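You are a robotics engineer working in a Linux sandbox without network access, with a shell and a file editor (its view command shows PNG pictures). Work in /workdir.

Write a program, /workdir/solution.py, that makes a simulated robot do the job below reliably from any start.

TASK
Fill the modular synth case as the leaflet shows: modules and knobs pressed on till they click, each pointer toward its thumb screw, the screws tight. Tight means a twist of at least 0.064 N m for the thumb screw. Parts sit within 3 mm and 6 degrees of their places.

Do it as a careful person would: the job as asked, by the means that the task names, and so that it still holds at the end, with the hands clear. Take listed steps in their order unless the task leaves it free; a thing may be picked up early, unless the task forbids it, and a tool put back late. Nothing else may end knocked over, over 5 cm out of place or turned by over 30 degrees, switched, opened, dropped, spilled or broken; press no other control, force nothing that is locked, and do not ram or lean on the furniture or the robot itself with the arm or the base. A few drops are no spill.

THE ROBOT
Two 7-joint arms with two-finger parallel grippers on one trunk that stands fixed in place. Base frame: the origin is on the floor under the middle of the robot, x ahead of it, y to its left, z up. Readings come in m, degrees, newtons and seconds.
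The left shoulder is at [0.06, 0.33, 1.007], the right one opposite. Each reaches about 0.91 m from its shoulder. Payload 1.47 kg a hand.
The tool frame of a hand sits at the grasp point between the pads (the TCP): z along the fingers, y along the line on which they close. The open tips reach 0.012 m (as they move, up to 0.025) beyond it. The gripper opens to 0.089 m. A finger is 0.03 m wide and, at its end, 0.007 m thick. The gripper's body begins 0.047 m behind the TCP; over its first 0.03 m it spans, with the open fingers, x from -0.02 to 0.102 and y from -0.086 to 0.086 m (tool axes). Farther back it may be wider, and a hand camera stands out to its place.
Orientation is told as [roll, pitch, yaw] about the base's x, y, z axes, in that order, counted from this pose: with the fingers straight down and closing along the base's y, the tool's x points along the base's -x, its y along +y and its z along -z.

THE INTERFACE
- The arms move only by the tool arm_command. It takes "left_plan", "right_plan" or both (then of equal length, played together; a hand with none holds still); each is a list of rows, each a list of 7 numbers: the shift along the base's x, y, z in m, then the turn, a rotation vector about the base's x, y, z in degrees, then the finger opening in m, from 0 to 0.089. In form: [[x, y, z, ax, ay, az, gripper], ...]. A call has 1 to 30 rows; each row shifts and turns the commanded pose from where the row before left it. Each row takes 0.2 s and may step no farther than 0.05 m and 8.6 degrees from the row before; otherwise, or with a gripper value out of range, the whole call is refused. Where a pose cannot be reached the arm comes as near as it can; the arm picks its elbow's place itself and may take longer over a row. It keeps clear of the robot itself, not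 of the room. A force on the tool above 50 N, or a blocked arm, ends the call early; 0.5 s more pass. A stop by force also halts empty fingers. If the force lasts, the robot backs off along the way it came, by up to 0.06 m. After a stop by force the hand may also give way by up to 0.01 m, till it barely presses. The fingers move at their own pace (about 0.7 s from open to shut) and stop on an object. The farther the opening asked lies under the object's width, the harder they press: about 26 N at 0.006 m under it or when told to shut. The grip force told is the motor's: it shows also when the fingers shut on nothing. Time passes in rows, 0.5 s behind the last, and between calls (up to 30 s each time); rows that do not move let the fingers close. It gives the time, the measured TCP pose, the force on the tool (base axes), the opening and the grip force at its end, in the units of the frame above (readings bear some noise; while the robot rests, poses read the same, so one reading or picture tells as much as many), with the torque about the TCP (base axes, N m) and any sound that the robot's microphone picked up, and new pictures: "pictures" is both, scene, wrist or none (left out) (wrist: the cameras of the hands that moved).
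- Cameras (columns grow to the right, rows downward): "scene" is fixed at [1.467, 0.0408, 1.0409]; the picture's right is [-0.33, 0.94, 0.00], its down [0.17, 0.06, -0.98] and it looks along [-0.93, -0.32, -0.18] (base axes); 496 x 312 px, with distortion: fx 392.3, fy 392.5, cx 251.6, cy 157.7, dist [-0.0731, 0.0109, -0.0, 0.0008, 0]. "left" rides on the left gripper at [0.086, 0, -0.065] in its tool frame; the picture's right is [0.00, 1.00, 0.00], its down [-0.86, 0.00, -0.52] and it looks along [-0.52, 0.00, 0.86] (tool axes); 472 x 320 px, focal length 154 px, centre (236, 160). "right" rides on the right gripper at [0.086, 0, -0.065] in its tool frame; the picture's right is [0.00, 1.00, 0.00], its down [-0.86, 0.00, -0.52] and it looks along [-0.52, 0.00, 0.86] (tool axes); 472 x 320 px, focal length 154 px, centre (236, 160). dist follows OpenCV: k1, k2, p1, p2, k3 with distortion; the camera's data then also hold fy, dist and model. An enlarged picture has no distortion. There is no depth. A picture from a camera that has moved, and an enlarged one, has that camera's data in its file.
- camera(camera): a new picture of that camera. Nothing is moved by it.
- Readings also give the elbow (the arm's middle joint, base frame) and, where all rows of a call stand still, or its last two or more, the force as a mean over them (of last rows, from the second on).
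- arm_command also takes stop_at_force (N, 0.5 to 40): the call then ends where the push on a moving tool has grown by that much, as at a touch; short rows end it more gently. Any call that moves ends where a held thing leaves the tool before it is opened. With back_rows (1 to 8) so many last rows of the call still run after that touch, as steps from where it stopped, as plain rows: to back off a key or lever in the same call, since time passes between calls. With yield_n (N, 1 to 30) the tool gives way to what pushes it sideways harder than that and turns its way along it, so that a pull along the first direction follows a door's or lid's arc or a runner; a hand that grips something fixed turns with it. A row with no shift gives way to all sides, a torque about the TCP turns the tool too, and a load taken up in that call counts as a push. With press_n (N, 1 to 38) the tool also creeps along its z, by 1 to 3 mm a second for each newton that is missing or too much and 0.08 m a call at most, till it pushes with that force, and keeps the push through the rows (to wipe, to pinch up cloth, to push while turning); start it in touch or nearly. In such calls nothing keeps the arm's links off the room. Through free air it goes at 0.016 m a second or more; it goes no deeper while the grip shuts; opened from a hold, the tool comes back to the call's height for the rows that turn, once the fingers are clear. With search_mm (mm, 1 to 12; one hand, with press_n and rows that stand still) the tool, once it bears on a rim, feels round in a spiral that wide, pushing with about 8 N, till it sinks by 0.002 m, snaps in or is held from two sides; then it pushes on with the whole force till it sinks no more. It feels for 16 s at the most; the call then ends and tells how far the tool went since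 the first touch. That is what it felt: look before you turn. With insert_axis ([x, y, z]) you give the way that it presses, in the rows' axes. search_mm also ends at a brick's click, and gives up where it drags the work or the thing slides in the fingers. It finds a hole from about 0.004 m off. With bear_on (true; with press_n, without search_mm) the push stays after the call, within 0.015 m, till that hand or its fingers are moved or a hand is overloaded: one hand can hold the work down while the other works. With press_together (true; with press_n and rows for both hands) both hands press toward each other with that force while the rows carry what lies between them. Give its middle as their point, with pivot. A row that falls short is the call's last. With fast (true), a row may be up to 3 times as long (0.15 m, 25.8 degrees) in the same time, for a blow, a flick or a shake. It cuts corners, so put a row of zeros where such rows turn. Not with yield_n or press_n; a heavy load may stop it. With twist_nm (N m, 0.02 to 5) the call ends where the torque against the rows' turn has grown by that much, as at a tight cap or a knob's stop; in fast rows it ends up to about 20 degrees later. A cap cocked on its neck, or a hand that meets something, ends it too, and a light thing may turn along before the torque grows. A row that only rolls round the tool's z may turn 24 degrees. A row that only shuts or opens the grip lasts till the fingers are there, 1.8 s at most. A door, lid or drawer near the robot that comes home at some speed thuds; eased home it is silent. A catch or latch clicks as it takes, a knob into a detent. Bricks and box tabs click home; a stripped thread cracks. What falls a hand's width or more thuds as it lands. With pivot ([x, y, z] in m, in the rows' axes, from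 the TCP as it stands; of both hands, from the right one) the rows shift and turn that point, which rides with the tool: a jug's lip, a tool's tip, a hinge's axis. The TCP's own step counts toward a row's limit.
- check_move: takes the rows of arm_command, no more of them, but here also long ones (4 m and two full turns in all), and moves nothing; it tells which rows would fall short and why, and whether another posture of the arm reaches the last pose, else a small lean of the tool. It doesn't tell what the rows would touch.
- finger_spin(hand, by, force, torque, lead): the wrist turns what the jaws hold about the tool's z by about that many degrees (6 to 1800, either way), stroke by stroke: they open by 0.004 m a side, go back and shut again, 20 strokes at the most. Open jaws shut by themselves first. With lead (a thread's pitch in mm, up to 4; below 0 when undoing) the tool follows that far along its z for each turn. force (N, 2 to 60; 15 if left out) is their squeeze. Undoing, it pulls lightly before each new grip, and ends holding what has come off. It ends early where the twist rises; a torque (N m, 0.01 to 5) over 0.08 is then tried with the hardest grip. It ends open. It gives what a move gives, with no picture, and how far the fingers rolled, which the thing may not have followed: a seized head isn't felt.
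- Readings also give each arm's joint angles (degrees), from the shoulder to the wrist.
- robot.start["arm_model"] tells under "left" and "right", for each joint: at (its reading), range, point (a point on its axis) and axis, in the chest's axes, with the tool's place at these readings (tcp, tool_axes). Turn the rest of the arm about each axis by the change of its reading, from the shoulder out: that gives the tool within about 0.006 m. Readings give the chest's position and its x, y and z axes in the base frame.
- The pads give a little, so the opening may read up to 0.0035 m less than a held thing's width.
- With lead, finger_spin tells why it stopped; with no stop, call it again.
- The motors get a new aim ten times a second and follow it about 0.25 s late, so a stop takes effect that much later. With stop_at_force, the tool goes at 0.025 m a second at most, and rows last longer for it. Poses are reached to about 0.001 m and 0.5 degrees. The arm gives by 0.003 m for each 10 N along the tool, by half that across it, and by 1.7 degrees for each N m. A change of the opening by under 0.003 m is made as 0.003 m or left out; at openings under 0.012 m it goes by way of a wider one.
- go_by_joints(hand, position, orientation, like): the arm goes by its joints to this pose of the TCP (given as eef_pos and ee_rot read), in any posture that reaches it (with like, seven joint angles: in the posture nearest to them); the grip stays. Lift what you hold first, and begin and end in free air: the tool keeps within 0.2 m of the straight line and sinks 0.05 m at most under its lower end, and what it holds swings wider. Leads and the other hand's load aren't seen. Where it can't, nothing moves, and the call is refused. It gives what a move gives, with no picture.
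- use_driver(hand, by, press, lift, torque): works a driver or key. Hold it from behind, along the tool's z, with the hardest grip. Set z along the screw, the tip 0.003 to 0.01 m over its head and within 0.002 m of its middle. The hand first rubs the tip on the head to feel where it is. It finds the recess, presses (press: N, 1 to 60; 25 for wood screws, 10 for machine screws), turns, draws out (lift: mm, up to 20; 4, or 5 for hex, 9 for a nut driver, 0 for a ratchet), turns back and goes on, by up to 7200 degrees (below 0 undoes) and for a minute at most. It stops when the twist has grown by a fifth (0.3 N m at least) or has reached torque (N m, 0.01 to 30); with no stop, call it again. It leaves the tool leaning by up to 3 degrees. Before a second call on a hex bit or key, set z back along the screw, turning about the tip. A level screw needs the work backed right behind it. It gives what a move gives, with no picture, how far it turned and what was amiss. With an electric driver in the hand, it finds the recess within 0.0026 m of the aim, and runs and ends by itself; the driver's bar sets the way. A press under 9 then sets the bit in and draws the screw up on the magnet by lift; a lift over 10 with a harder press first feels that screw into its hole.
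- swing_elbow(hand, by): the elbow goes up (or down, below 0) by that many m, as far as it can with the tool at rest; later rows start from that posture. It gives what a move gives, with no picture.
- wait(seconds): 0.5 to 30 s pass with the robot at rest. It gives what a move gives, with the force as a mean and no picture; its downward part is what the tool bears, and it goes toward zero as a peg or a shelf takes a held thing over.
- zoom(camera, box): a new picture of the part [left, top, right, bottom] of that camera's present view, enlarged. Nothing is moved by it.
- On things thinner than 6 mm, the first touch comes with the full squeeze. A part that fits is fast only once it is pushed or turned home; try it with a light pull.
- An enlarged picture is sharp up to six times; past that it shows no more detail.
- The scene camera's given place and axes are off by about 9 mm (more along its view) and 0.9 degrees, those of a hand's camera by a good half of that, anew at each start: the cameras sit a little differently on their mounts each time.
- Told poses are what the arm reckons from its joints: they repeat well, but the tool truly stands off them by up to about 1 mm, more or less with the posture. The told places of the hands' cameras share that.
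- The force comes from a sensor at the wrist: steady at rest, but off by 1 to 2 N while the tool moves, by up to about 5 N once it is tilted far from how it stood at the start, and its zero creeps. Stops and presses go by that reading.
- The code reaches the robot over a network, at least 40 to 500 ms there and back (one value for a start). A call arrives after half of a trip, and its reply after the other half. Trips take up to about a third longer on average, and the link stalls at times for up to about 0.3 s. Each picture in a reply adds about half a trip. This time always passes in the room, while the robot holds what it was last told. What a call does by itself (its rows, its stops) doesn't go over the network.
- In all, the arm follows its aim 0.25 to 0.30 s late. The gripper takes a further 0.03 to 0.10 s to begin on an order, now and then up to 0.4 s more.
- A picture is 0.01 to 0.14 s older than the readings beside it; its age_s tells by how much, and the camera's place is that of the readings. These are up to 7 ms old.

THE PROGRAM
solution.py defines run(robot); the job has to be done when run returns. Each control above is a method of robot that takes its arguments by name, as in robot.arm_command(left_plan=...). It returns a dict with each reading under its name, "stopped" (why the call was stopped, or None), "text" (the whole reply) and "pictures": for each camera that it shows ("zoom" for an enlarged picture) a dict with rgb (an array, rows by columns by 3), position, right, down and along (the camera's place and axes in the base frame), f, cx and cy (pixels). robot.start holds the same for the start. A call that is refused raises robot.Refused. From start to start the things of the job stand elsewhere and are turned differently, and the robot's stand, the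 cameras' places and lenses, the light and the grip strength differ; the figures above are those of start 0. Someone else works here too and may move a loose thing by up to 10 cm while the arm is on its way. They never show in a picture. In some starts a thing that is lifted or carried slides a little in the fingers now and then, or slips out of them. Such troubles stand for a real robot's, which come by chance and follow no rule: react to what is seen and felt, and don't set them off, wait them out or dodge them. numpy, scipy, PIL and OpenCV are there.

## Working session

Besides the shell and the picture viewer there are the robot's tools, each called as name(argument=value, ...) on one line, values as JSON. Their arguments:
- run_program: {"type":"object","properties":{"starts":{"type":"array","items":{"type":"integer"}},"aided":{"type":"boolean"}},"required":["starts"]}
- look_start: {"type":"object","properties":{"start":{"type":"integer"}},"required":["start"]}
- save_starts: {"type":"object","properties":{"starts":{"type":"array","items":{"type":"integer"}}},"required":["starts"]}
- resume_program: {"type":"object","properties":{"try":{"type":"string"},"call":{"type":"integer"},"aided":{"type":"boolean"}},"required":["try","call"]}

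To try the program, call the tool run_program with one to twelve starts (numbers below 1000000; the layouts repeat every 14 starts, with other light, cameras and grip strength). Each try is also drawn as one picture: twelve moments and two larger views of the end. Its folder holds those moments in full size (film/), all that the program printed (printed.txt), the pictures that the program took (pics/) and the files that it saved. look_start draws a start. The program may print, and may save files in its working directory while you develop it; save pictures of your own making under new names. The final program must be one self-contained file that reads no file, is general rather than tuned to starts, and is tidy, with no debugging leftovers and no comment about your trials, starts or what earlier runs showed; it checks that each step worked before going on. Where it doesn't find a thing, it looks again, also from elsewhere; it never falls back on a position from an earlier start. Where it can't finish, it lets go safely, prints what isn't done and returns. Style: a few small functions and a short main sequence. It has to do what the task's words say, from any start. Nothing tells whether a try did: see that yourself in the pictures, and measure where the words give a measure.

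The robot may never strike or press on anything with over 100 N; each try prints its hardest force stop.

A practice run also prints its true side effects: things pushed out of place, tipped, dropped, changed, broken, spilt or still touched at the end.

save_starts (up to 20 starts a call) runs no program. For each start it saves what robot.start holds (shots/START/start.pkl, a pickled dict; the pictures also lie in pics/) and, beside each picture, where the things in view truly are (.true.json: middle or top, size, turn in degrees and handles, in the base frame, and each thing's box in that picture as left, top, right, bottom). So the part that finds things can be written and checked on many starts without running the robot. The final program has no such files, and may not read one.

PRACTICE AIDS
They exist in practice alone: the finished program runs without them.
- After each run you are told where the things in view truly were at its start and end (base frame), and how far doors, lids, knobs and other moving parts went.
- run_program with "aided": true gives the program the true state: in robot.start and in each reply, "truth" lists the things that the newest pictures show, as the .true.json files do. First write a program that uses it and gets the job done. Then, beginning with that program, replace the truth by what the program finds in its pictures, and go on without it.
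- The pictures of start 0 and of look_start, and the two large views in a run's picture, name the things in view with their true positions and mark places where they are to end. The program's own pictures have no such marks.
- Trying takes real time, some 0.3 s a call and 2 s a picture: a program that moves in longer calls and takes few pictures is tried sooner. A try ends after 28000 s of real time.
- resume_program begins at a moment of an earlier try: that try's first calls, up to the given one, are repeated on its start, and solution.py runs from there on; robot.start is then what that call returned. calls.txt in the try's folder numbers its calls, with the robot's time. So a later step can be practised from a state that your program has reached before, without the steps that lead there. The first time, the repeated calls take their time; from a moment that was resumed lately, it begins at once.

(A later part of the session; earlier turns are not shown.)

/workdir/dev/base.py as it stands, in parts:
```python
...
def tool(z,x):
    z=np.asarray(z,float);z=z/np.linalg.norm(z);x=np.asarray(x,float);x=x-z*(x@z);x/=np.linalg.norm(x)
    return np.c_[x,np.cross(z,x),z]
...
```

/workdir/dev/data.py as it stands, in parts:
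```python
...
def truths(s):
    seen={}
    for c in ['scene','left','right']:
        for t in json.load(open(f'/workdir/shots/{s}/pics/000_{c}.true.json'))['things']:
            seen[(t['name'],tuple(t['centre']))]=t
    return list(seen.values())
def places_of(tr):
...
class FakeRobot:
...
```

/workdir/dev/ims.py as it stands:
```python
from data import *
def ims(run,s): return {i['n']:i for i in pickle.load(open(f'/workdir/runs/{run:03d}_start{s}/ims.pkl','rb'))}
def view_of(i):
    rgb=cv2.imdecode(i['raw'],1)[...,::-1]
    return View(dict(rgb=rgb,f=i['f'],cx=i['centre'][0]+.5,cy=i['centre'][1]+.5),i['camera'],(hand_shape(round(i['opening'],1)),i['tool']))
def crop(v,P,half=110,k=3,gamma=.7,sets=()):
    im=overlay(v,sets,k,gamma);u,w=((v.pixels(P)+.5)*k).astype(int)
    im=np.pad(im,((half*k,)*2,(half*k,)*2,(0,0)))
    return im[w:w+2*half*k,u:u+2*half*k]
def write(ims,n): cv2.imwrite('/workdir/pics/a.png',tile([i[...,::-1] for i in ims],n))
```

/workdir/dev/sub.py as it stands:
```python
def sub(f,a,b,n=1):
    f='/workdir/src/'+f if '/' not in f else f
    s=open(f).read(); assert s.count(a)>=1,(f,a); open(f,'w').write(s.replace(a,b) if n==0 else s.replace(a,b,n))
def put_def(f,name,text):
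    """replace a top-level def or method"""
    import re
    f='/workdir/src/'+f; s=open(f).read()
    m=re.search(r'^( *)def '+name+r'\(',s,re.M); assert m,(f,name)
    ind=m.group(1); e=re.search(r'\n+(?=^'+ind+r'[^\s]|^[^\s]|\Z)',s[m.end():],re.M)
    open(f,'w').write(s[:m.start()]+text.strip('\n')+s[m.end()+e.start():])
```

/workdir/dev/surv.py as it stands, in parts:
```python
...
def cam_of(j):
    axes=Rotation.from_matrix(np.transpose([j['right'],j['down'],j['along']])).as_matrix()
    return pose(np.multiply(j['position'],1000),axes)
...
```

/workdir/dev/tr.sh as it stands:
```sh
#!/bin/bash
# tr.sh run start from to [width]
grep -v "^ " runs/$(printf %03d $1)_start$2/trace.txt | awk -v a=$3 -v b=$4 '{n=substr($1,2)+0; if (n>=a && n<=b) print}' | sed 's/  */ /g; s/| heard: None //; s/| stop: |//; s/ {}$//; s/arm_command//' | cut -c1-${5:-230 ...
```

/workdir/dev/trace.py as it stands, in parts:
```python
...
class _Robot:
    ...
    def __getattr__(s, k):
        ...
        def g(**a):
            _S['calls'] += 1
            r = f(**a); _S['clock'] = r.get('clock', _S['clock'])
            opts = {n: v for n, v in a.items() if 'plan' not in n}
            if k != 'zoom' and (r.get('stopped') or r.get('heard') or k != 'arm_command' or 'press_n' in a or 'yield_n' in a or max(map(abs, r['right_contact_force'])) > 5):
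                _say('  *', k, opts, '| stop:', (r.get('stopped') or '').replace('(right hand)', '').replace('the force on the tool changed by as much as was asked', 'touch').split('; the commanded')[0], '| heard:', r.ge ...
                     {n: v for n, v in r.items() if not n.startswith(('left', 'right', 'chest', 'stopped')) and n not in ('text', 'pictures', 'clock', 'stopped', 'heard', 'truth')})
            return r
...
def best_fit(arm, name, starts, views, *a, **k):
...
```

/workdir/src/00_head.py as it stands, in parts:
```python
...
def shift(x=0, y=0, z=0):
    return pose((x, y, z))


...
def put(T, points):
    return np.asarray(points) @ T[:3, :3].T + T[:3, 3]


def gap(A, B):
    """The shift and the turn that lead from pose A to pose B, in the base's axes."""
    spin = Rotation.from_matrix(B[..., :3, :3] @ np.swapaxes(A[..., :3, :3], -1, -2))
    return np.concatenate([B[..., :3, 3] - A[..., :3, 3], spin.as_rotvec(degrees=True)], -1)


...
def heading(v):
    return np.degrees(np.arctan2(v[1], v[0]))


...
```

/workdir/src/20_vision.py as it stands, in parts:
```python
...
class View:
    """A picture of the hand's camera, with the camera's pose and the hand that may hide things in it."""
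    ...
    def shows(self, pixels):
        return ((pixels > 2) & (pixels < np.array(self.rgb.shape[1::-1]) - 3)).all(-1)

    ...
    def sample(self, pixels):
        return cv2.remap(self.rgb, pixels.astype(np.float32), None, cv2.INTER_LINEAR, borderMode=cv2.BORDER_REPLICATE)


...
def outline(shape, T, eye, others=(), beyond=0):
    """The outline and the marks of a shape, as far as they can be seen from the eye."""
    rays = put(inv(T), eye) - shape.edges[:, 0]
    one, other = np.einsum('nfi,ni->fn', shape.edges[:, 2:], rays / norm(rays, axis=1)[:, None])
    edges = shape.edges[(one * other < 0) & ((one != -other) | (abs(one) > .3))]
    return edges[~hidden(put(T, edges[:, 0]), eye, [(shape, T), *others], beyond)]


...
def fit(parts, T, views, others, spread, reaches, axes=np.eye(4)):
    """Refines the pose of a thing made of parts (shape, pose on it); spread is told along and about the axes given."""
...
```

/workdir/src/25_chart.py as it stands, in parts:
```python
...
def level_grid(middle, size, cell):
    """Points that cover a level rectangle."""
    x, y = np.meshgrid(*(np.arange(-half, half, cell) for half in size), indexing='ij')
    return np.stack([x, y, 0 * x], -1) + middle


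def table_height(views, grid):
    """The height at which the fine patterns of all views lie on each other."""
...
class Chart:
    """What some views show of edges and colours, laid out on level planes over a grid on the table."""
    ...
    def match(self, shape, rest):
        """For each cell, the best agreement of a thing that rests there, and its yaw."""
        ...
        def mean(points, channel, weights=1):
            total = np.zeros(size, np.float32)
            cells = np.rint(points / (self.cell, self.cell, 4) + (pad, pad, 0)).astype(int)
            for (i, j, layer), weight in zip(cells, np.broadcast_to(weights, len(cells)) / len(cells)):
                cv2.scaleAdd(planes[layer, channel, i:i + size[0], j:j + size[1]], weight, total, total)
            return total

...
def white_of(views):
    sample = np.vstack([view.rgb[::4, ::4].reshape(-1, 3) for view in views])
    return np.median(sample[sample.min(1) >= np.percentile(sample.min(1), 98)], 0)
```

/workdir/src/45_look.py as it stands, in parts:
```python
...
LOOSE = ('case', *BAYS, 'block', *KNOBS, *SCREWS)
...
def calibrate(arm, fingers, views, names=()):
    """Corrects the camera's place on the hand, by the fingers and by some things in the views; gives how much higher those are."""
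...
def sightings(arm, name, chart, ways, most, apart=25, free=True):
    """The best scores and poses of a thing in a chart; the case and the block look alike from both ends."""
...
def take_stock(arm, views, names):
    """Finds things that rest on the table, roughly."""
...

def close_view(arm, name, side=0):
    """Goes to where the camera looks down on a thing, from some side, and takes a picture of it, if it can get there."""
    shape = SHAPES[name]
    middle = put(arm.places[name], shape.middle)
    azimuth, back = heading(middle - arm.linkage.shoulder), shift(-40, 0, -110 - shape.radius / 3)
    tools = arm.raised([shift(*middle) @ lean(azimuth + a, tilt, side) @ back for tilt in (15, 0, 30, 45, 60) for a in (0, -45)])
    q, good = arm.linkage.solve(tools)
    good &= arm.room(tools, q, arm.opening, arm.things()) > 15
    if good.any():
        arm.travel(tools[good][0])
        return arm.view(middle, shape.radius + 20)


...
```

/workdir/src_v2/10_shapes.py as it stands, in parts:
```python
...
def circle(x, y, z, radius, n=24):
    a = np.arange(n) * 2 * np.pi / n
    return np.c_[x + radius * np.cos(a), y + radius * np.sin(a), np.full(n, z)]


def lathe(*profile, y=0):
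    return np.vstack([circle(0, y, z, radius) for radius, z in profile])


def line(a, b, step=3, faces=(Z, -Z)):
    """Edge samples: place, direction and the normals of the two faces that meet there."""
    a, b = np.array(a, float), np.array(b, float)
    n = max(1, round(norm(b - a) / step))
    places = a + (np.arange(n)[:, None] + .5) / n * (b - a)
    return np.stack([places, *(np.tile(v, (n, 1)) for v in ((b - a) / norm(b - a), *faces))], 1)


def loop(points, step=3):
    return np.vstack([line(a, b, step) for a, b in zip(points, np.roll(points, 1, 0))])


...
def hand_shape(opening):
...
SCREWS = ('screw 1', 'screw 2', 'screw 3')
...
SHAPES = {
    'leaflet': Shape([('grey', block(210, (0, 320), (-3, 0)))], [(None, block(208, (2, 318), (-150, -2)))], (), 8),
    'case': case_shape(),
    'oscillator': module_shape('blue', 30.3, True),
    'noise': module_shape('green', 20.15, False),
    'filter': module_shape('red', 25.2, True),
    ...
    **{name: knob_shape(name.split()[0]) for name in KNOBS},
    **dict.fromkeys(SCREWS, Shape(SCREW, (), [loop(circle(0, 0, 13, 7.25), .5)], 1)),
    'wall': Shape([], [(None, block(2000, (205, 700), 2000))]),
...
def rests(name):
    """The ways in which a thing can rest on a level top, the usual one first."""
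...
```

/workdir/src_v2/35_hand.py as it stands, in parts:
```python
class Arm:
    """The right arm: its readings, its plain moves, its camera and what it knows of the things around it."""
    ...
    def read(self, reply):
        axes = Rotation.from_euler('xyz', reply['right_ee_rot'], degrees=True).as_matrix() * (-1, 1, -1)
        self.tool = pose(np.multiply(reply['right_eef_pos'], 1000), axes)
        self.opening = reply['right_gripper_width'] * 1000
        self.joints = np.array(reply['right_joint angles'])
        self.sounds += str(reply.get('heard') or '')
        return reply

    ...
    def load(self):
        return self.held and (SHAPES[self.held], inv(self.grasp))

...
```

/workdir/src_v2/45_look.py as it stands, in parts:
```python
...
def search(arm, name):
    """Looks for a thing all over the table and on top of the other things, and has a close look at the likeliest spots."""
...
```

```bash
cd /workdir/dev && cat lib.py | head -20; cat > t6.py <<'EOF'
from surv import *
def raw_views(run,s):
    d=f'/workdir/runs/{run:03d}_start{s}/'
    arm=Arm(FakeRobot(s));M0=arm.mount
    fs=sorted(glob.glob(d+'pics/*_zoom.json'))[:12];views=[]
    for k,f in enumerate(fs):
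        j=json.load(open(f));tool=cam_of(j)@inv(M0);j['rgb']=cv2.imread(f[:-4]+'png')[...,::-1]
        views.append(View(j,tool@M0,(hand_shape(20 if k==2 else 88),tool)))
    return arm,views[:3],views[3:]
if __name__=='__main__':
  for run in (23,20):
    arm,fingers,views=raw_views(run,3);M0=arm.mount;shoulder=arm.linkage.shoulder
    arm.places['table']=shift(z=shoulder[2]-80)
    calibrate(arm,fingers,views);print(gap(M0,arm.mount).round(2))
    arm.white, arm.grid = white_of(views), level_grid(shoulder + (620, 170, 0), (330, 440), 2.5)
    arm.grid[..., 2] = arm.places['table'][2, 3] = table_height(views, arm.grid);print(arm.grid[0,0])
    take_stock(arm, views, ('leaflet', *LOOSE))
    for n,T in arm.places.items(): print(n,T[:3,3].round(),round(heading(T[:3,0])),end='; ')
    if run==23: write([v.rgb.astype(np.uint8) for v in fingers+views],4)
EOF
python t6.py
```

```text
import sys, glob, pickle, time, json
sys.path.insert(0, '/workdir/dev')
for f in sorted(glob.glob('/workdir/src/*.py')):
    exec(compile(open(f).read(), f, 'exec'))
from viz import tile, save
np.set_printoptions(precision=2, suppress=True, linewidth=200)
MOUNT0 = pose((86, 0, -65), Rotation.from_matrix(np.transpose([Y, (-.8556, 0, -.5176), (-.5176, 0, .8556)])).as_matrix())
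def overlay(view, sets, k=2, gamma=1.):
    im = cv2.resize(np.clip(255 * (view.rgb / 255) ** gamma, 0, 255).astype(np.uint8), None, fx=k, fy=k, interpolation=cv2.INTER_CUBIC)
    for P, c in zip(sets, [(255, 0, 255), (0, 255, 0), (255, 255, 0), (0, 255, 255)] * 9):
        for u, v in (view.pixels(P) + .5) * k - .5:
            if abs(u) < 5000 and abs(v) < 5000:
                cv2.circle(im, (int(u * 8), int(v * 8)), 7, c, -1, cv2.LINE_AA, 3)
    return im
[-0.83  4.25 -5.41  0.29 -0.1   0.15]
[ 350.13 -600.11  714.9 ]
table [  0.   0. 715.] 0; leaflet [ 698. -390.  715.] 180; case [ 743. -102.  715.] 0; oscillator [568. -65. 715.] -176; noise [ 711. -209.  732.] 88; filter [485. -65. 715.] -176; block [ 523. -275.  715.] 180; blue knob [ 440. -365.  715.] 103; red knob [ 725. -298.  715.] 90; screw 1 [ 468. -328.  723.] 180; screw 2 [ 560. -340.  723.] -167; screw 3 [ 833. -311.  723.] 26; [-0.82  4.25 -5.39  0.3  -0.11  0.14]
[ 350.13 -600.11  726.9 ]
table [  0.   0. 727.] 0; leaflet [ 693. -388.  727.] 180; case [ 741. -105.  727.] 2; oscillator [568. -65. 727.] -176; noise [ 711. -209.  744.] 88; filter [488. -63. 727.] -176; block [ 523. -270.  727.] 180; blue knob [ 440. -368.  727.] 64; red knob [ 720. -298.  727.] 51; screw 1 [ 560. -337.  735.] -154; screw 2 [ 470. -325.  735.] 180; screw 3 [ 964. -388.  735.] -51; 
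```

```bash
cd /workdir/dev && cat > t7.py <<'EOF'
from t6 import *
import re
out={}
for d in sorted(glob.glob('/workdir/runs/0*_start*')):
    run,s=map(int,re.findall(r'\d+',d))
    if run<14 or run in(18,21,22): continue
    try:
        arm,fingers,views=raw_views(run,s)
        if len(views)<9: continue
        calibrate(arm,fingers,views)
    except Exception as e: print(d,e);continue
    out[run,s]=[dict(rgb=v.rgb.astype(np.uint8),f=v.f,cx=v.centre[0]+.5,cy=v.centre[1]+.5,camera=v.camera,tool=v.hand[1]) for v in views]
pickle.dump(out,open('first.pkl','wb'));print(list(out))
EOF
time python t7.py; cat > t8.py <<'EOF'
from surv import *
F=pickle.load(open('first.pkl','rb'))
def vs(k): return [View(v,v['camera'],(hand_shape(88),v['tool'])) for v in F[k]]
grid=level_grid((680,-160,0),(330,440),2.5)
def agreement(views,z):
    patterns = []
    for view in views:
        pixels = view.pixels(grid + z * Z)
        shade = np.log(view.sample(pixels).mean(2) + 10)
        fine = cv2.GaussianBlur(shade, (0, 0), .7) - cv2.GaussianBlur(shade, (0, 0), 1)
        patterns.append(np.tanh(300 * fine) * view.shows(pixels))
    return np.mean(np.sum(patterns, 0) ** 2 - np.sum(np.square(patterns), 0))
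if __name__=='__main__':
    zs=np.arange(690,790,3.);im=np.full((25*len(F)+50,800,3),255,np.uint8)
    for n,k in enumerate(F):
        V=vs(k);a=np.array([agreement(V,z) for z in zs])
        cv2.polylines(im,[np.c_[(zs-690)*7+80,n*25+60-a/a.max()*55].astype(np.int32)],False,[(255,0,0),(0,0,255),(0,140,0)][n%3],1,cv2.LINE_AA)
        cv2.putText(im,f'{k} {zs[a.argmax()]:.0f}',(0,n*25+50),0,.35,[(255,0,0),(0,0,255),(0,140,0)][n%3])
    cv2.line(im,(80+39*7,0),(80+39*7,2000),(0,0,0));cv2.imwrite('/workdir/pics/a.png',im)
EOF
time python t8.py
```

```text
[(14, 1), (14, 11), (15, 11), (15, 8), (16, 11), (16, 8), (17, 12), (17, 13), (17, 2), (17, 7), (19, 10), (19, 12), (19, 13), (19, 4), (19, 5), (19, 9), (20, 0), (20, 1), (20, 3), (20, 5), (20, 6), (20, 8), (23, 0), (23, 3), (23, 5)]
real	0m5.447s
user	0m5.215s
sys	0m0.263s

real	0m58.006s
user	0m56.103s
sys	0m1.832s
```

View /workdir/pics/a.png

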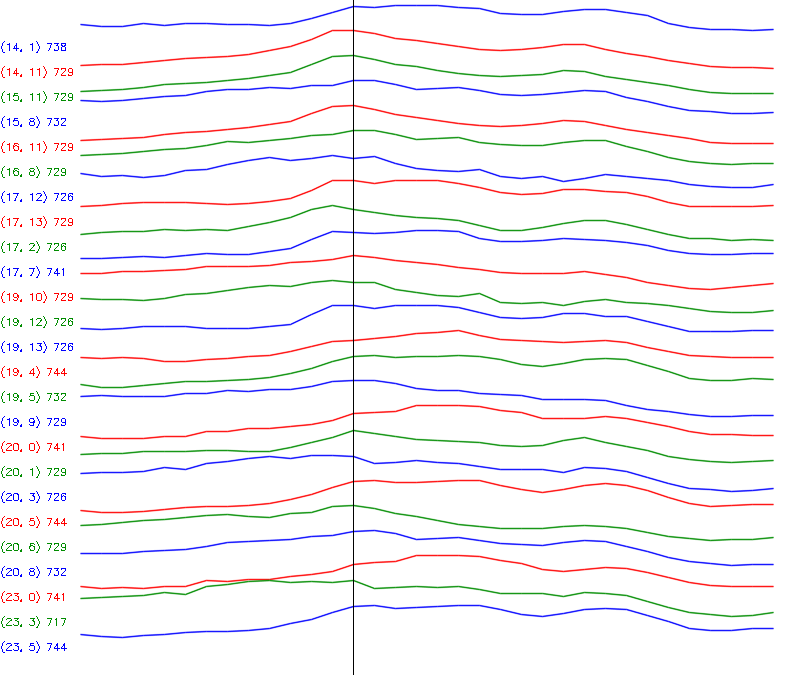

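```bash
cd /workdir/dev && cat > t9.py <<'EOF'
from t8 import *
part=int(sys.argv[1])
seen=set()
for k in list(F)[::-1]:
    if k[1] in seen or k[1]%2!=part: continue
    seen.add(k[1]);V=vs(k);arm=Arm(FakeRobot(0));arm.white=white_of(V);out=[];t=time.time()
    for z in (708,750):
        arm.grid=level_grid(arm.linkage.shoulder+(620,170,0),(330,440),2.5);arm.grid[...,2]=z;arm.places={'table':shift(z=z)}
        found=sightings(arm,'case',Chart(V,arm.grid,arm.white),rests('case'),1)
        a=[fit([(SHAPES['case'],np.eye(4))],T,V,[],(5,5,15,.01,.01,5),(12,8,8,6,4,3,2,1,.6)) for _,T in found]
        T,sh=max(a,key=lambda f:f[1]);out.append(f'{T[2,3]:.1f} {sh:.2f}')
        T,sh=best_fit(arm,'case',[shift(z=dz)@T for _,T in found for dz in range(-20,21,10)],V,(3,3,5,.01,.01,5));out.append(f'{T[2,3]:.1f} {sh:.2f} |')
    print(k,*out,round(time.time()-t),flush=True)
EOF
export OMP_NUM_THREADS=1; (python t9.py 0 > /tmp/a0 &  python t9.py 1 > /tmp/a1; wait); cat /tmp/a0 /tmp/a1
```

```text
(23, 0) 710.4 0.64 729.6 0.69 | 729.1 0.72 748.3 0.54 | 11
(20, 8) 725.7 0.69 722.0 0.54 | 733.2 0.52 729.4 0.45 | 11
(20, 6) 725.1 0.54 727.0 0.48 | 726.9 0.49 729.4 0.44 | 11
(19, 4) 722.9 0.56 722.3 0.53 | 729.5 0.66 739.9 0.49 | 11
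(19, 12) 729.1 0.79 729.8 0.79 | 730.9 0.62 729.6 0.50 | 10
(19, 10) 709.1 0.42 726.8 0.53 | 740.9 0.39 759.9 0.43 | 10
(17, 2) 727.5 0.82 727.3 0.55 | 749.6 0.41 731.9 0.40 | 10
(23, 5) 727.6 0.55 730.2 0.61 | 730.2 0.60 730.5 0.42 | 11
(23, 3) 710.2 0.54 729.3 0.58 | 726.3 0.65 737.5 0.46 | 11
(20, 1) 728.7 0.89 728.8 0.66 | 728.7 0.89 728.8 0.60 | 11
(19, 9) 727.4 0.68 727.7 0.68 | 727.1 0.61 774.2 0.48 | 10
(19, 13) 728.4 0.74 728.7 0.71 | 739.4 0.49 728.4 0.40 | 11
(17, 7) 728.8 0.66 721.2 0.53 | 728.8 0.67 745.3 0.50 | 10
(16, 11) 727.6 0.75 727.7 0.75 | 727.7 0.75 727.2 0.49 | 10
```

```bash
cd /workdir/dev && cat > t9.py <<'EOF'
from t8 import *
part=int(sys.argv[1])
seen=set()
for k in list(F)[::-1]:
    if k[1] in seen or k[1]%2!=part: continue
    seen.add(k[1]);V=vs(k);white=white_of(V);t=time.time()
    P=places_of(truths(k[1]));out=[]
    for name in ('case','block'):
        r=SHAPES[name].radius+10
        a=np.array([Chart(V,level_grid(np.r_[P[name][:2,3],z],(r,r),2.5),white).match(SHAPES[name],np.eye(4))[0].max() for z in range(709,751,4)])
        out.append(f'{709+4*a.argmax()} '+' '.join(f'{v*100:.0f}' for v in a))
    print(k,*out,round(time.time()-t),sep=' | ',flush=True)
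EOF
export OMP_NUM_THREADS=1; (python t9.py 0 > /tmp/a0 &  python t9.py 1 > /tmp/a1; wait); cat /tmp/a0 /tmp/a1
```

```text
(23, 0) | 729 27 30 33 34 36 38 35 29 26 24 22 | 729 42 47 47 51 60 73 67 62 49 41 35 | 8
(20, 8) | 725 21 25 27 30 33 32 29 24 20 17 15 | 729 40 46 49 49 61 72 62 50 37 31 27 | 8
(20, 6) | 729 18 19 23 25 28 28 25 20 18 16 14 | 725 37 40 43 50 57 51 41 31 24 21 20 | 9
(19, 4) | 725 21 25 29 32 35 35 31 26 22 21 20 | 725 39 41 47 57 63 58 47 36 28 24 21 | 9
(19, 12) | 729 16 18 20 24 27 28 27 24 20 18 16 | 725 39 43 50 58 67 66 55 41 31 28 25 | 10
(19, 10) | 721 20 20 23 24 23 22 20 18 17 16 16 | 725 41 45 46 56 60 59 51 41 34 34 29 | 10
(17, 2) | 725 22 26 33 38 40 39 31 24 20 18 17 | 725 41 45 52 63 70 61 48 37 29 25 22 | 10
(23, 5) | 729 15 17 19 22 25 27 26 23 18 16 14 | 733 41 40 42 46 59 56 62 52 43 34 32 | 9
(23, 3) | 729 24 27 31 36 38 38 35 31 25 20 20 | 725 41 45 52 59 64 64 50 40 28 27 22 | 8
(20, 1) | 725 19 22 24 28 32 32 27 23 19 18 16 | 729 39 42 48 51 60 71 62 46 32 28 24 | 9
(19, 9) | 725 29 33 36 37 38 37 33 28 24 22 20 | 725 52 48 56 61 70 67 62 47 41 38 35 | 9
(19, 13) | 725 20 23 26 31 34 33 29 24 22 18 18 | 729 39 42 45 53 62 67 54 42 32 28 26 | 9
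(17, 7) | 725 21 23 25 28 29 29 27 24 22 21 19 | 729 43 45 48 58 65 65 53 42 31 28 23 | 11
(16, 11) | 729 29 31 36 38 39 41 36 31 29 26 24 | 725 46 48 52 57 70 65 58 42 38 31 29 | 16
```

```bash
cd /workdir && for d in runs/019_* runs/020_*; do echo "$d $(grep -c '\* go_by_joints' $d/trace.txt)"; grep '\* go_by_joints' $d/trace.txt | tail -n +2 | python3 -c "
import sys,re
for l in sys.stdin:
    n=l.split()[0]; p=re.search(r\"position': \[(.*?)\]\",l).group(1); like=re.search(r\"like': \[(.*?)\]\",l).group(1)
    print('   ',n,[round(float(v)*1000) for v in p.split(',')],[round(float(v)) for v in like.split(',')])
" | head -6; done
```

```text
runs/019_start10 12
    [131 [561, -354, 801] [27, 40, -5, 103, -61, 90, 145]
    [215 [525, -354, 801] [28, 35, -4, 111, -60, 89, 148]
    [231 [357, -300, 841] [-11, -33, 24, 173, 28, 25, -18]
    [254 [670, -200, 890] [12, 24, 0, 103, 0, 38, 0]
    [385 [607, -312, 881] [2, 12, 0, 123, 2, 31, -65]
    [398 [413, -536, 842] [-30, -7, 0, 153, 4, 18, -69]
runs/019_start12 4
    [134 [763, -54, 856] [21, 45, 0, 82, 0, 23, 0]
    [150 [557, -155, 802] [48, 48, -5, 89, -56, 96, 141]
    [176 [525, -154, 802] [46, 54, -4, 77, -46, 108, 143]
runs/019_start13 13
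    [75 [923, -271, 840] [8, 73, -8, 44, -29, 17, 45]
    [88 [847, -330, 859] [-1, 52, 0, 69, 2, 29, -64]
    [108 [926, -197, 839] [13, 77, -13, 39, -52, 12, 72]
    [118 [576, -94, 825] [1, 44, 5, 82, 49, 89, -132]
    [126 [676, -247, 892] [8, 23, 0, 104, 0, 38, 0]
    [161 [403, -90, 873] [35, -10, 0, 150, 0, 25, 0]
runs/019_start4 7
    [79 [539, -49, 820] [19, 19, 4, 117, 44, 40, -101]
    [94 [538, -39, 840] [49, 62, -4, 52, -33, 107, 138]
    [124 [394, -108, 875] [34, -14, 0, 153, 0, 25, 0]
    [226 [524, -155, 801] [46, 54, -4, 77, -46, 108, 143]
    [272 [489, -154, 801] [48, 49, -4, 85, -44, 107, 147]
    [289 [681, -116, 840] [21, 45, -1, 72, -5, 64, -71]
runs/019_start5 1
runs/019_start9 6
    [183 [711, -413, 841] [-8, 37, 1, 89, 3, 44, 163]
    [241 [524, -354, 801] [28, 35, -4, 111, -60, 89, 148]
    [322 [444, -353, 851] [-3, -13, 0, 158, 0, 20, 0]
    [355 [516, -341, 801] [30, 35, -4, 110, -58, 91, 149]
    [431 [573, 85, 1062] [39, 12, 0, 101, 0, 32, 0]
runs/020_start0 7
    [92 [575, -228, 828] [-7, 35, 3, 89, 34, 86, -136]
    [162 [450, -366, 853] [-5, -12, 0, 156, 0, 21, 0]
    [195 [566, -355, 802] [24, 50, -5, 85, -51, 101, 142]
    [222 [525, -355, 802] [28, 35, -4, 111, -60, 89, 148]
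    [251 [489, -355, 802] [29, 31, -3, 118, -59, 89, 152]
    [406 [422, -411, 839] [-13, -6, 0, 147, 0, 39, 4]
runs/020_start1 2
    [189 [489, -255, 802] [40, 38, -3, 105, -50, 97, 150]
runs/020_start3 8
    [43 [696, -130, 845] [16, 44, 1, 70, 5, 66, 102]
    [68 [727, -274, 842] [-12, 52, 6, 69, 43, 71, -114]
    [135 [539, -305, 1062] [3, -8, 0, 113, 0, 65, 0]
    [158 [786, -126, 868] [18, 50, -1, 65, -6, 46, -162]
    [174 [667, -132, 892] [18, 26, 0, 99, 0, 40, 0]
    [211 [561, -255, 812] [37, 47, -5, 89, -53, 99, 143]
runs/020_start5 5
    [153 [454, -315, 842] [1, -7, 0, 150, 11, 29, 137]
    [189 [525, -355, 802] [28, 35, -4, 110, -60, 90, 148]
    [227 [624, -224, 892] [11, 15, 0, 116, 0, 34, 0]
    [351 [707, -167, 833] [14, 47, 0, 69, 0, 64, -69]
runs/020_start6 4
    [131 [561, -254, 812] [37, 47, -5, 89, -53, 99, 143]
    [155 [525, -254, 802] [38, 42, -4, 97, -52, 98, 146]
    [221 [489, -254, 802] [40, 38, -3, 105, -50, 97, 150]
runs/020_start8 18
    [86 [850, -292, 844] [2, 63, 0, 47, 2, 49, 158]
    [96 [653, -107, 891] [21, 25, 0, 101, 0, 39, 0]
    [130 [539, -126, 826] [17, 16, 2, 120, 21, 41, -87]
    [258 [694, -346, 856] [-1, 29, 0, 102, 0, 34, 0]
    [271 [879, -362, 843] [11, 71, -11, 46, -61, 48, 39]
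    [321 [454, -281, 852] [7, -11, 0, 155, 0, 20, 0]
```

```bash
cd /workdir/dev && cat > t4.py <<'EOF'
from surv import *
L=[]
for d in ('020_start3','020_start8'):
    for i in pickle.load(open(f'/workdir/runs/{d}/ims.pkl','rb')):
        if i['name'] in SCREWS and not i['held'] and i['T'] is not None and i['share']>.5 and i['n']>(134 if d[-1]=='3' else 100) and i['T'][2,2]<.5: L.append((i['share'],d[-1],i))
print(len(L))
out=[];seen=[]
for sh,d,i in L:
    p=i['T'][:3,3]
    if sum(norm(p-q)<15 for q in seen)>=2: continue
    seen.append(p)
    v=view_of(i);im=crop(v,put(i['T'],(0,0,3)),80,2,.8,[put(i['T'],outline(SHAPES['screw 1'],i['T'],v.camera[:3,3])[::3,0])]).copy()
    cv2.putText(im,f"{d} {i['n']} {sh:.2f} {p.round().astype(int)} {i['T'][2,2]:.0f}",(4,16),0,.45,(255,255,0),1);out.append(im)
write(out[:20],5)
EOF
python t4.py
```

```text
62
```

View /workdir/pics/a.png

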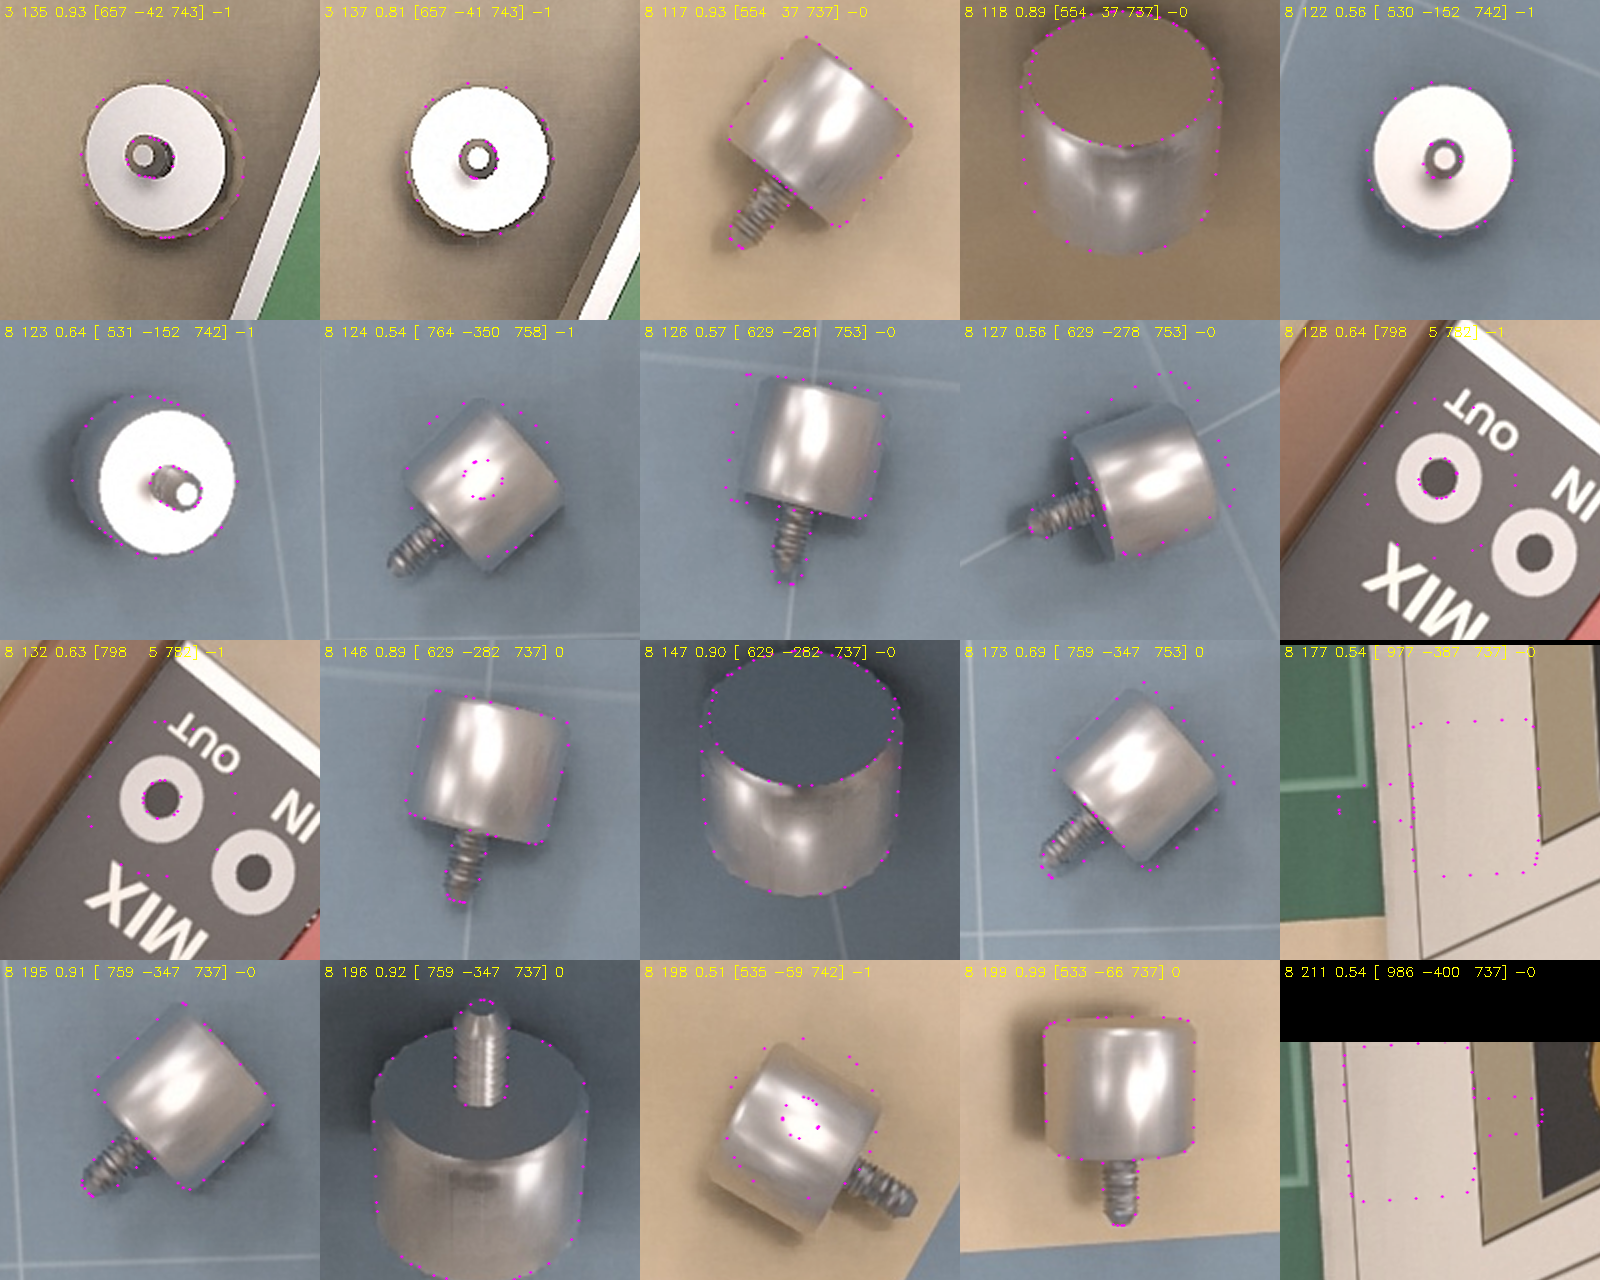

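```bash
cd /workdir && grep -h "stop: stopped" runs/01[4-9]*/trace.txt runs/020*/trace.txt | sed 's/.*stop: stopped in row [0-9]* *//; s/|.*//' | sort | uniq -c | sort -rn | cut -c1-170; for f in runs/01[4-9]*/trace.txt runs/020*/trace.txt; do awk -v f=$f '/\] plan /{pl=$0} /left the|leaves the|no longer|slipped/ && /\* arm_command|\* go_by/{print f, substr(pl,1,75); print "     ", $0}' $f; done | sed 's/  */ /g; s/arm_command//; s/stop: stopped in//; s/F \[.*\] p/p/; s/ q \[.*//; s/runs.//; s/.trace.txt//' | cut -c1-200; grep -c "\] plan" runs/01[4-9]*/trace.txt runs/020*/trace.txt | awk -F: '{s+=$2} END{print s}'
```

```text
    290 : touch 
     37 : it sank and bears again, or is held from two sides 
     11 : the held thing left the tool 
      6 : the torque grew by the amount asked 
      6 (right hand): the force on the tool changed by as much as was asked; the commanded pose now lies on the row's line, as far along as the tool got 
      4 (right hand): it sank and bears again, or is held from two sides; the commanded pose is now the measured one 
      3 : the arm was blocked (forearm on something outside) 
      1 : the arm was blocked 
016_start11 [30 t69] plan filter w12 c0.75 t0@-93 > t0@109 case [ 708. -266.5 796.8] 
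 [39 t88] *  {} |  row 6 : the held thing left the tool | heard: None p [0.5932, -0.1681, 0.8775] w 0.0
017_start13 [180 t346] plan screw 2 w16 c0.61 t10@-150 > t75@-0 block [ 507.8 -271.8 7
 [191 t366] *  {} |  row 11 : the held thing left the tool | heard: thud p [0.5699, 0.0295, 1.0839] w 0.0
017_start7 [29 t59] plan oscillator w26 c0.74 t5@93 > t5@-2 case [ 751.2 -192.6 797.3
 [38 t76] *  {} |  row 1 : the held thing left the tool | heard: thud p [0.5794, -0.1579, 0.8764] w 0.0
017_start7 [459 t1194] plan red knob w20 c0.75 t0@64 > t1@-11 filter [ 706.3 -279.4 7
 [468 t1208] *  {} |  row 5 : the held thing left the tool | heard: None p [0.6656, -0.2078, 0.8447] w 0.0
019_start10 [166 t309] plan screw 2 w16 c0.61 t10@-89 > t75@-90 block [ 525.2 -354.4 7
 [176 t327] *  {} |  row 9 : the held thing left the tool | heard: None p [0.5338, -0.1802, 0.7918] w 0.0
019_start13 [30 t62] plan oscillator w26 c0.74 t5@-69 > t5@93 case [ 710. -261.3 797.
 [39 t79] *  {} |  row 5 : the held thing left the tool | heard: None p [0.5996, -0.0568, 0.8263] w 0.0
019_start13 [106 t197] plan noise w12 c0.39 t60@-9 > t60@120 table [576. -94.1 789.8] 
 [120 t225] *  {'stop_at_force': 10} |  row 4 : the held thing left the tool | heard: None p [0.577, -0.0957, 0.8367] w 0.0
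019_start13 [193 t365] plan screw 1 w16 c0.61 t10@-158 > t75@-90 block [ 561.2 -254.5 
 [202 t385] *  {} |  row 26 : the held thing left the tool | heard: None p [0.5611, -0.2548, 0.8009] w 0.0
019_start4 [125 t248] plan filter w12 c0.75 t0@-102 > t0@-180 case [ 683.3 -162.6 797
 [134 t265] *  {} |  row 1 : the held thing left the tool | heard: None p [0.4575, -0.0471, 0.824] w 0.0
019_start9 [229 t424] plan screw 2 w16 c0.61 t10@-59 > t75@-90 block [ 524.5 -354.4 7
 [249 t462] *  {} |  row 21 : the held thing left the tool | heard: None p [0.52, -0.2409, 0.7918] w 0.0
020_start8 [217 t441] plan screw 1 w16 c0.35 t10@178 > t75@-90 block [ 560.6 -254.4 7
 [226 t461] *  {} |  row 13 : the held thing left the tool | heard: None p [0.5496, -0.1847, 0.7972] w 0.0
239
```

```bash
cd /workdir && grep -H "arm was blocked" runs/01[4-9]*/trace.txt runs/020*/trace.txt | sed 's/  */ /g; s/arm_command//; s/stop: stopped in//; s/runs.//; s/.trace.txt//; s/T \[.*\] p/p/' | cut -c1-260; dev/tr.sh 20 8 594 640 170 | grep -v "fit" | sed 's/{.hand.*like/like/'
```

```text
017_start12:[198 t365] *  {} |  row 19 : the arm was blocked (forearm on something outside) | heard: None F [0.5, 0.4, 0.1] p [0.6536, -0.2455, 0.899] w 0.0248 q [157.9, -33.9, -138.1, 90.9, -32.1, 65.1, 61.3] {'the right forearm leant on something, up to 36 N
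017_start12:[198 t365] !! TROUBLE a move was stopped in row 19 (right hand): the arm was blocked (forearm on something outside); the commanded pose is now the measured one
017_start13:[196 t374] *  {} |  row 17 : the arm was blocked | heard: None F [0.1, 0.7, 0.3] p [0.4895, -0.2327, 0.9028] w 0.01 q [84.2, -34.8, -71.6, 144.3, -57.0, 38.7, 43.2] {'the right forearm leant on something, up to 14 N': '', 'stops so far': 1}
017_start13:[196 t374] !! TROUBLE a move was stopped in row 17 (right hand): the arm was blocked; the commanded pose is now the measured one
017_start13:[201 t381] *  {} |  row 1 : the arm was blocked (forearm on something outside) | heard: None F [0.2, 0.9, 0.0] p [0.4888, -0.2289, 0.9282] w 0.0188 q [79.8, -33.4, -64.4, 143.1, -51.1, 41.2, 39.2] {'the right forearm leant on something, up to 88 N'
017_start13:[201 t381] !! TROUBLE a move was stopped in row 1 (right hand): the arm was blocked (forearm on something outside); the commanded pose is now the measured one
017_start13:[206 t388] *  {} |  row 4 : the arm was blocked (forearm on something outside) | heard: None F [0.3, 0.5, 0.2] p [0.4778, -0.2245, 0.9623] w 0.0281 q [73.1, -35.4, -54.0, 143.0, -47.4, 45.7, 36.3] {'the right forearm leant on something, up to 71 N'
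017_start13:[206 t388] !! TROUBLE a move was stopped in row 4 (right hand): the arm was blocked (forearm on something outside); the commanded pose is now the measured one
[608 t1324] * go_by_joints {'hand': 'right', 'position': [0.8821879765896323, -0.36677223747017146, 0.8603062209022994], 'orientation': [56.309932474020194, 25.6589062732
[613 t1338] * go_by_joints {'hand': 'right', 'position': [0.3822120680826682, -0.500043999489787, 0.8516893619345224], 'orientation': [26.56505117707798, 14.4775121859299
[614 t1338] plan screw 3 none
[614 t1338] !! TROUBLE no grasp takes the screw 3 there
[614 t1338] recover q [-21. -15. 1. 158. -54. 31. 44.]
[615 t1350] let_go q [-21. -15. 1. 158. -54. 31. 44.]
[616 t1351] *  {'yield_n': 2} | stop: F [-0.7, 0.1, -0.7] T [-0.1, -0.09, 0.0] p [0.3826, -0.5001, 0.8518] w 0.0609 q [-21.0, -15.0, 1.3, 158.5, -54.2, 31.0, 43.6]
[618 t1354] stand screw 3 q [-19. -20. 0. 158. -48. 35. 38.]
[618 t1354] locate block q [-19. -20. 0. 158. -48. 35. 38.]
[620 t1356] locate screw 3 q [ 12. -11. -5. 155. -2. 20. 1.]
[624 t1363] survey q [ 17. 1. -1. 144. 3. 20. -68.]
```

```bash
cd /workdir && python3 - <<'EOF'
import glob,re,collections
D=collections.defaultdict(list)
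for f in sorted(glob.glob('runs/020*/trace.txt')):
    L=open(f).read().split('\n')
    for i,l in enumerate(L):
        m=re.search(r'check_seat (.*) q',l)
        if m:
            for l2 in L[i+1:i+14]:
                k=re.search(r'fit \d+ '+m.group(1)+r' +(0\.\d+|1\.00)',l2)
                if k: D[m.group(1).split()[0] if 'screw' in l else m.group(1)].append(k.group(1));break
for k,v in D.items(): print(k,*v)
EOF
grep -h "finger_spin" runs/019*/trace.txt runs/020*/trace.txt | sed "s/.*stop: \(.\{0,12\}\).*rolled': \([0-9]*\).*/\1:\2/" | sed 's/ | heard: No//; s/the twist at/T/' | tr '\n' ' '
```

```text
oscillator 0.99 0.99 0.96 0.99 0.89 0.88
noise 0.84 0.99 0.98 0.97 0.96 0.94
filter 0.92 0.99 0.98 0.97 0.91 0.94
screw 0.88 0.86 0.84 0.84 0.82 0.76 0.99 0.76 0.76 0.80 0.71
blue knob 0.91 0.88 0.88 0.88 0.88 0.87 0.88 0.88 0.88
red knob 0.93 0.88 0.88
:1060 :1080 T:2 :1070 T:1029 :1070 :1080 the grip shu:180 :1070 :1080 T:1 :1070 :1080 T:47 :1090 T:1030 :1090 T:1030 :1080 T:1030 :1060 :1080 T:21 :1070 :1080 T:2 :1080 T:1030 :1070 :1080 T:2 the grip shu:170 :1080 T:1029 :1080 T:1030 :1080 T:1030 :1060 :807 T:245 :1090 T:1020 :1060 :1080 T:10 :1070 T:1029 :1080 T:1029 :1090 T:1037 the grip shu:180 :1080 T:1029 :1070 T:1029 :1070 T:1029 :1070 :1080 T:133 
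```

```bash
cd /workdir && rm -rf src_v3 && cp -r src src_v3 && cat > /tmp/ed.py <<'EOF'
import sys; sys.path.insert(0,'/workdir/dev')
from sub import *
# shapes
sub('10_shapes.py',"circle(0, y, z, radius) for radius, z in profile","circle(0, y, z, radius, 24 if radius > 4 else 12) for radius, z in profile")
sub('10_shapes.py',"[loop(circle(0, 0, 13, 7.25), .5)]","[loop(circle(0, 0, z, 7.25), .5) for z in (-.1, 13)]")
# table height
put_def('25_chart.py','table_height','''
def rough_height(views, grid):
    """The height under the grid at which the fine patterns of all views lie on each other best."""
    def agreement(depth):
        patterns = []
        for view in views:
            pixels = view.pixels(grid - depth * Z)
            shade = np.log(view.sample(pixels).mean(2) + 10)
            fine = cv2.GaussianBlur(shade, (0, 0), .7) - cv2.GaussianBlur(shade, (0, 0), 1)
            patterns.append(np.tanh(300 * fine) * view.shows(pixels))
        return np.mean(np.sum(patterns, 0) ** 2 - np.sum(np.square(patterns), 0))

    return grid[0, 0, 2] - max(np.arange(120, 450, 8), key=agreement)
''')
sub('45_look.py','def close_view(','''def find_table(arm, views):
    """Finds the table's height, at which the views of the case agree best."""
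    def sharpness(z):
        grid = level_grid(np.r_[arm.places['case'][:2, 3], z], (150, 150), 2.5)
        return Chart(views, grid, arm.white).match(SHAPES['case'], np.eye(4))[0].max()

    arm.grid[..., 2] = arm.places['table'][2, 3] = rough = rough_height(views, arm.grid)
    take_stock(arm, views, ['case'])
    arm.grid[..., 2] = arm.places['table'][2, 3] = max(rough + np.arange(-28, 29, 4), key=sharpness)


def close_view(''')
sub('60_main.py',"    arm.grid[..., 2] = arm.places['table'][2, 3] = table_height(views, arm.grid)\n","    find_table(arm, views)\n")
EOF
python /tmp/ed.py; cd dev; cat > t9.py <<'EOF'
from t6 import *
import re
part=int(sys.argv[1]);seen=set()
for d in sorted(glob.glob('/workdir/runs/0*_start*'))[::-1]:
    run,s=map(int,re.findall(r'\d+',d))
    if run<15 or run in(18,21,22) or s in seen or s%2!=part: continue
    seen.add(s);t=time.time()
    arm,fingers,views=raw_views(run,s);shoulder=arm.linkage.shoulder;arm.places['table']=shift(z=shoulder[2]-80)
    calibrate(arm,fingers,views)
    arm.white, arm.grid = white_of(views), level_grid(shoulder + (620, 170, 0), (330, 440), 2.5)
    r=rough_height(views,arm.grid)
    find_table(arm,views);z=arm.grid[0,0,2]
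    take_stock(arm, views, ('leaflet', *LOOSE))
    z2=arm.places['case'][2, 3] + calibrate(arm, fingers, views, ('case', 'block'))
    P=places_of(truths(s))
    err={n:min(norm(gap(arm.places[n]@shift(*SHAPES[n].middle),P[m]@shift(*SHAPES[n].middle))[:2]) for m in (SCREWS if n in SCREWS else [n]) if m in P) for n in (*LOOSE,'leaflet') if n in arm.places and n in P}
    print(run,s,round(r),round(z),round(z2,1),{n:round(e) for n,e in err.items() if e>6},round(time.time()-t),flush=True)
EOF
export OMP_NUM_THREADS=1; (python t9.py 0 > /tmp/a0 &  python t9.py 1 > /tmp/a1; wait); cat /tmp/a0 /tmp/a1
```

```text
23 0 743 727 728.7 {'red knob': 7} 55
20 8 735 723 729.2 {'noise': 8, 'red knob': 6, 'screw 3': 6} 52
20 6 727 727 728.7 {'noise': 8, 'red knob': 6, 'screw 1': 10, 'screw 2': 8, 'screw 3': 388, 'leaflet': 8} 52
19 4 743 727 731.0 {'leaflet': 8} 46
19 12 727 731 728.1 {'screw 1': 7} 48
19 10 727 723 726.6 {'leaflet': 8} 49
17 2 727 727 727.8 {'screw 3': 10, 'leaflet': 13} 45
23 5 743 731 730.9 {'noise': 209, 'screw 1': 8, 'screw 2': 6, 'screw 3': 7, 'leaflet': 7} 56
23 3 727 727 728.5 {'screw 2': 6, 'screw 3': 146} 52
20 1 727 727 728.6 {'screw 1': 12, 'leaflet': 6} 49
19 9 727 727 729.1 {'case': 8, 'oscillator': 8, 'noise': 8, 'filter': 7, 'block': 7, 'blue knob': 8, 'red knob': 7, 'screw 1': 10, 'screw 2': 8, 'screw 3': 9} 49
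19 13 727 727 728.7 {'screw 3': 379, 'leaflet': 7} 46
17 7 743 723 727.1 {'screw 3': 390, 'leaflet': 9} 46
16 11 727 727 728.0 {} 49
```

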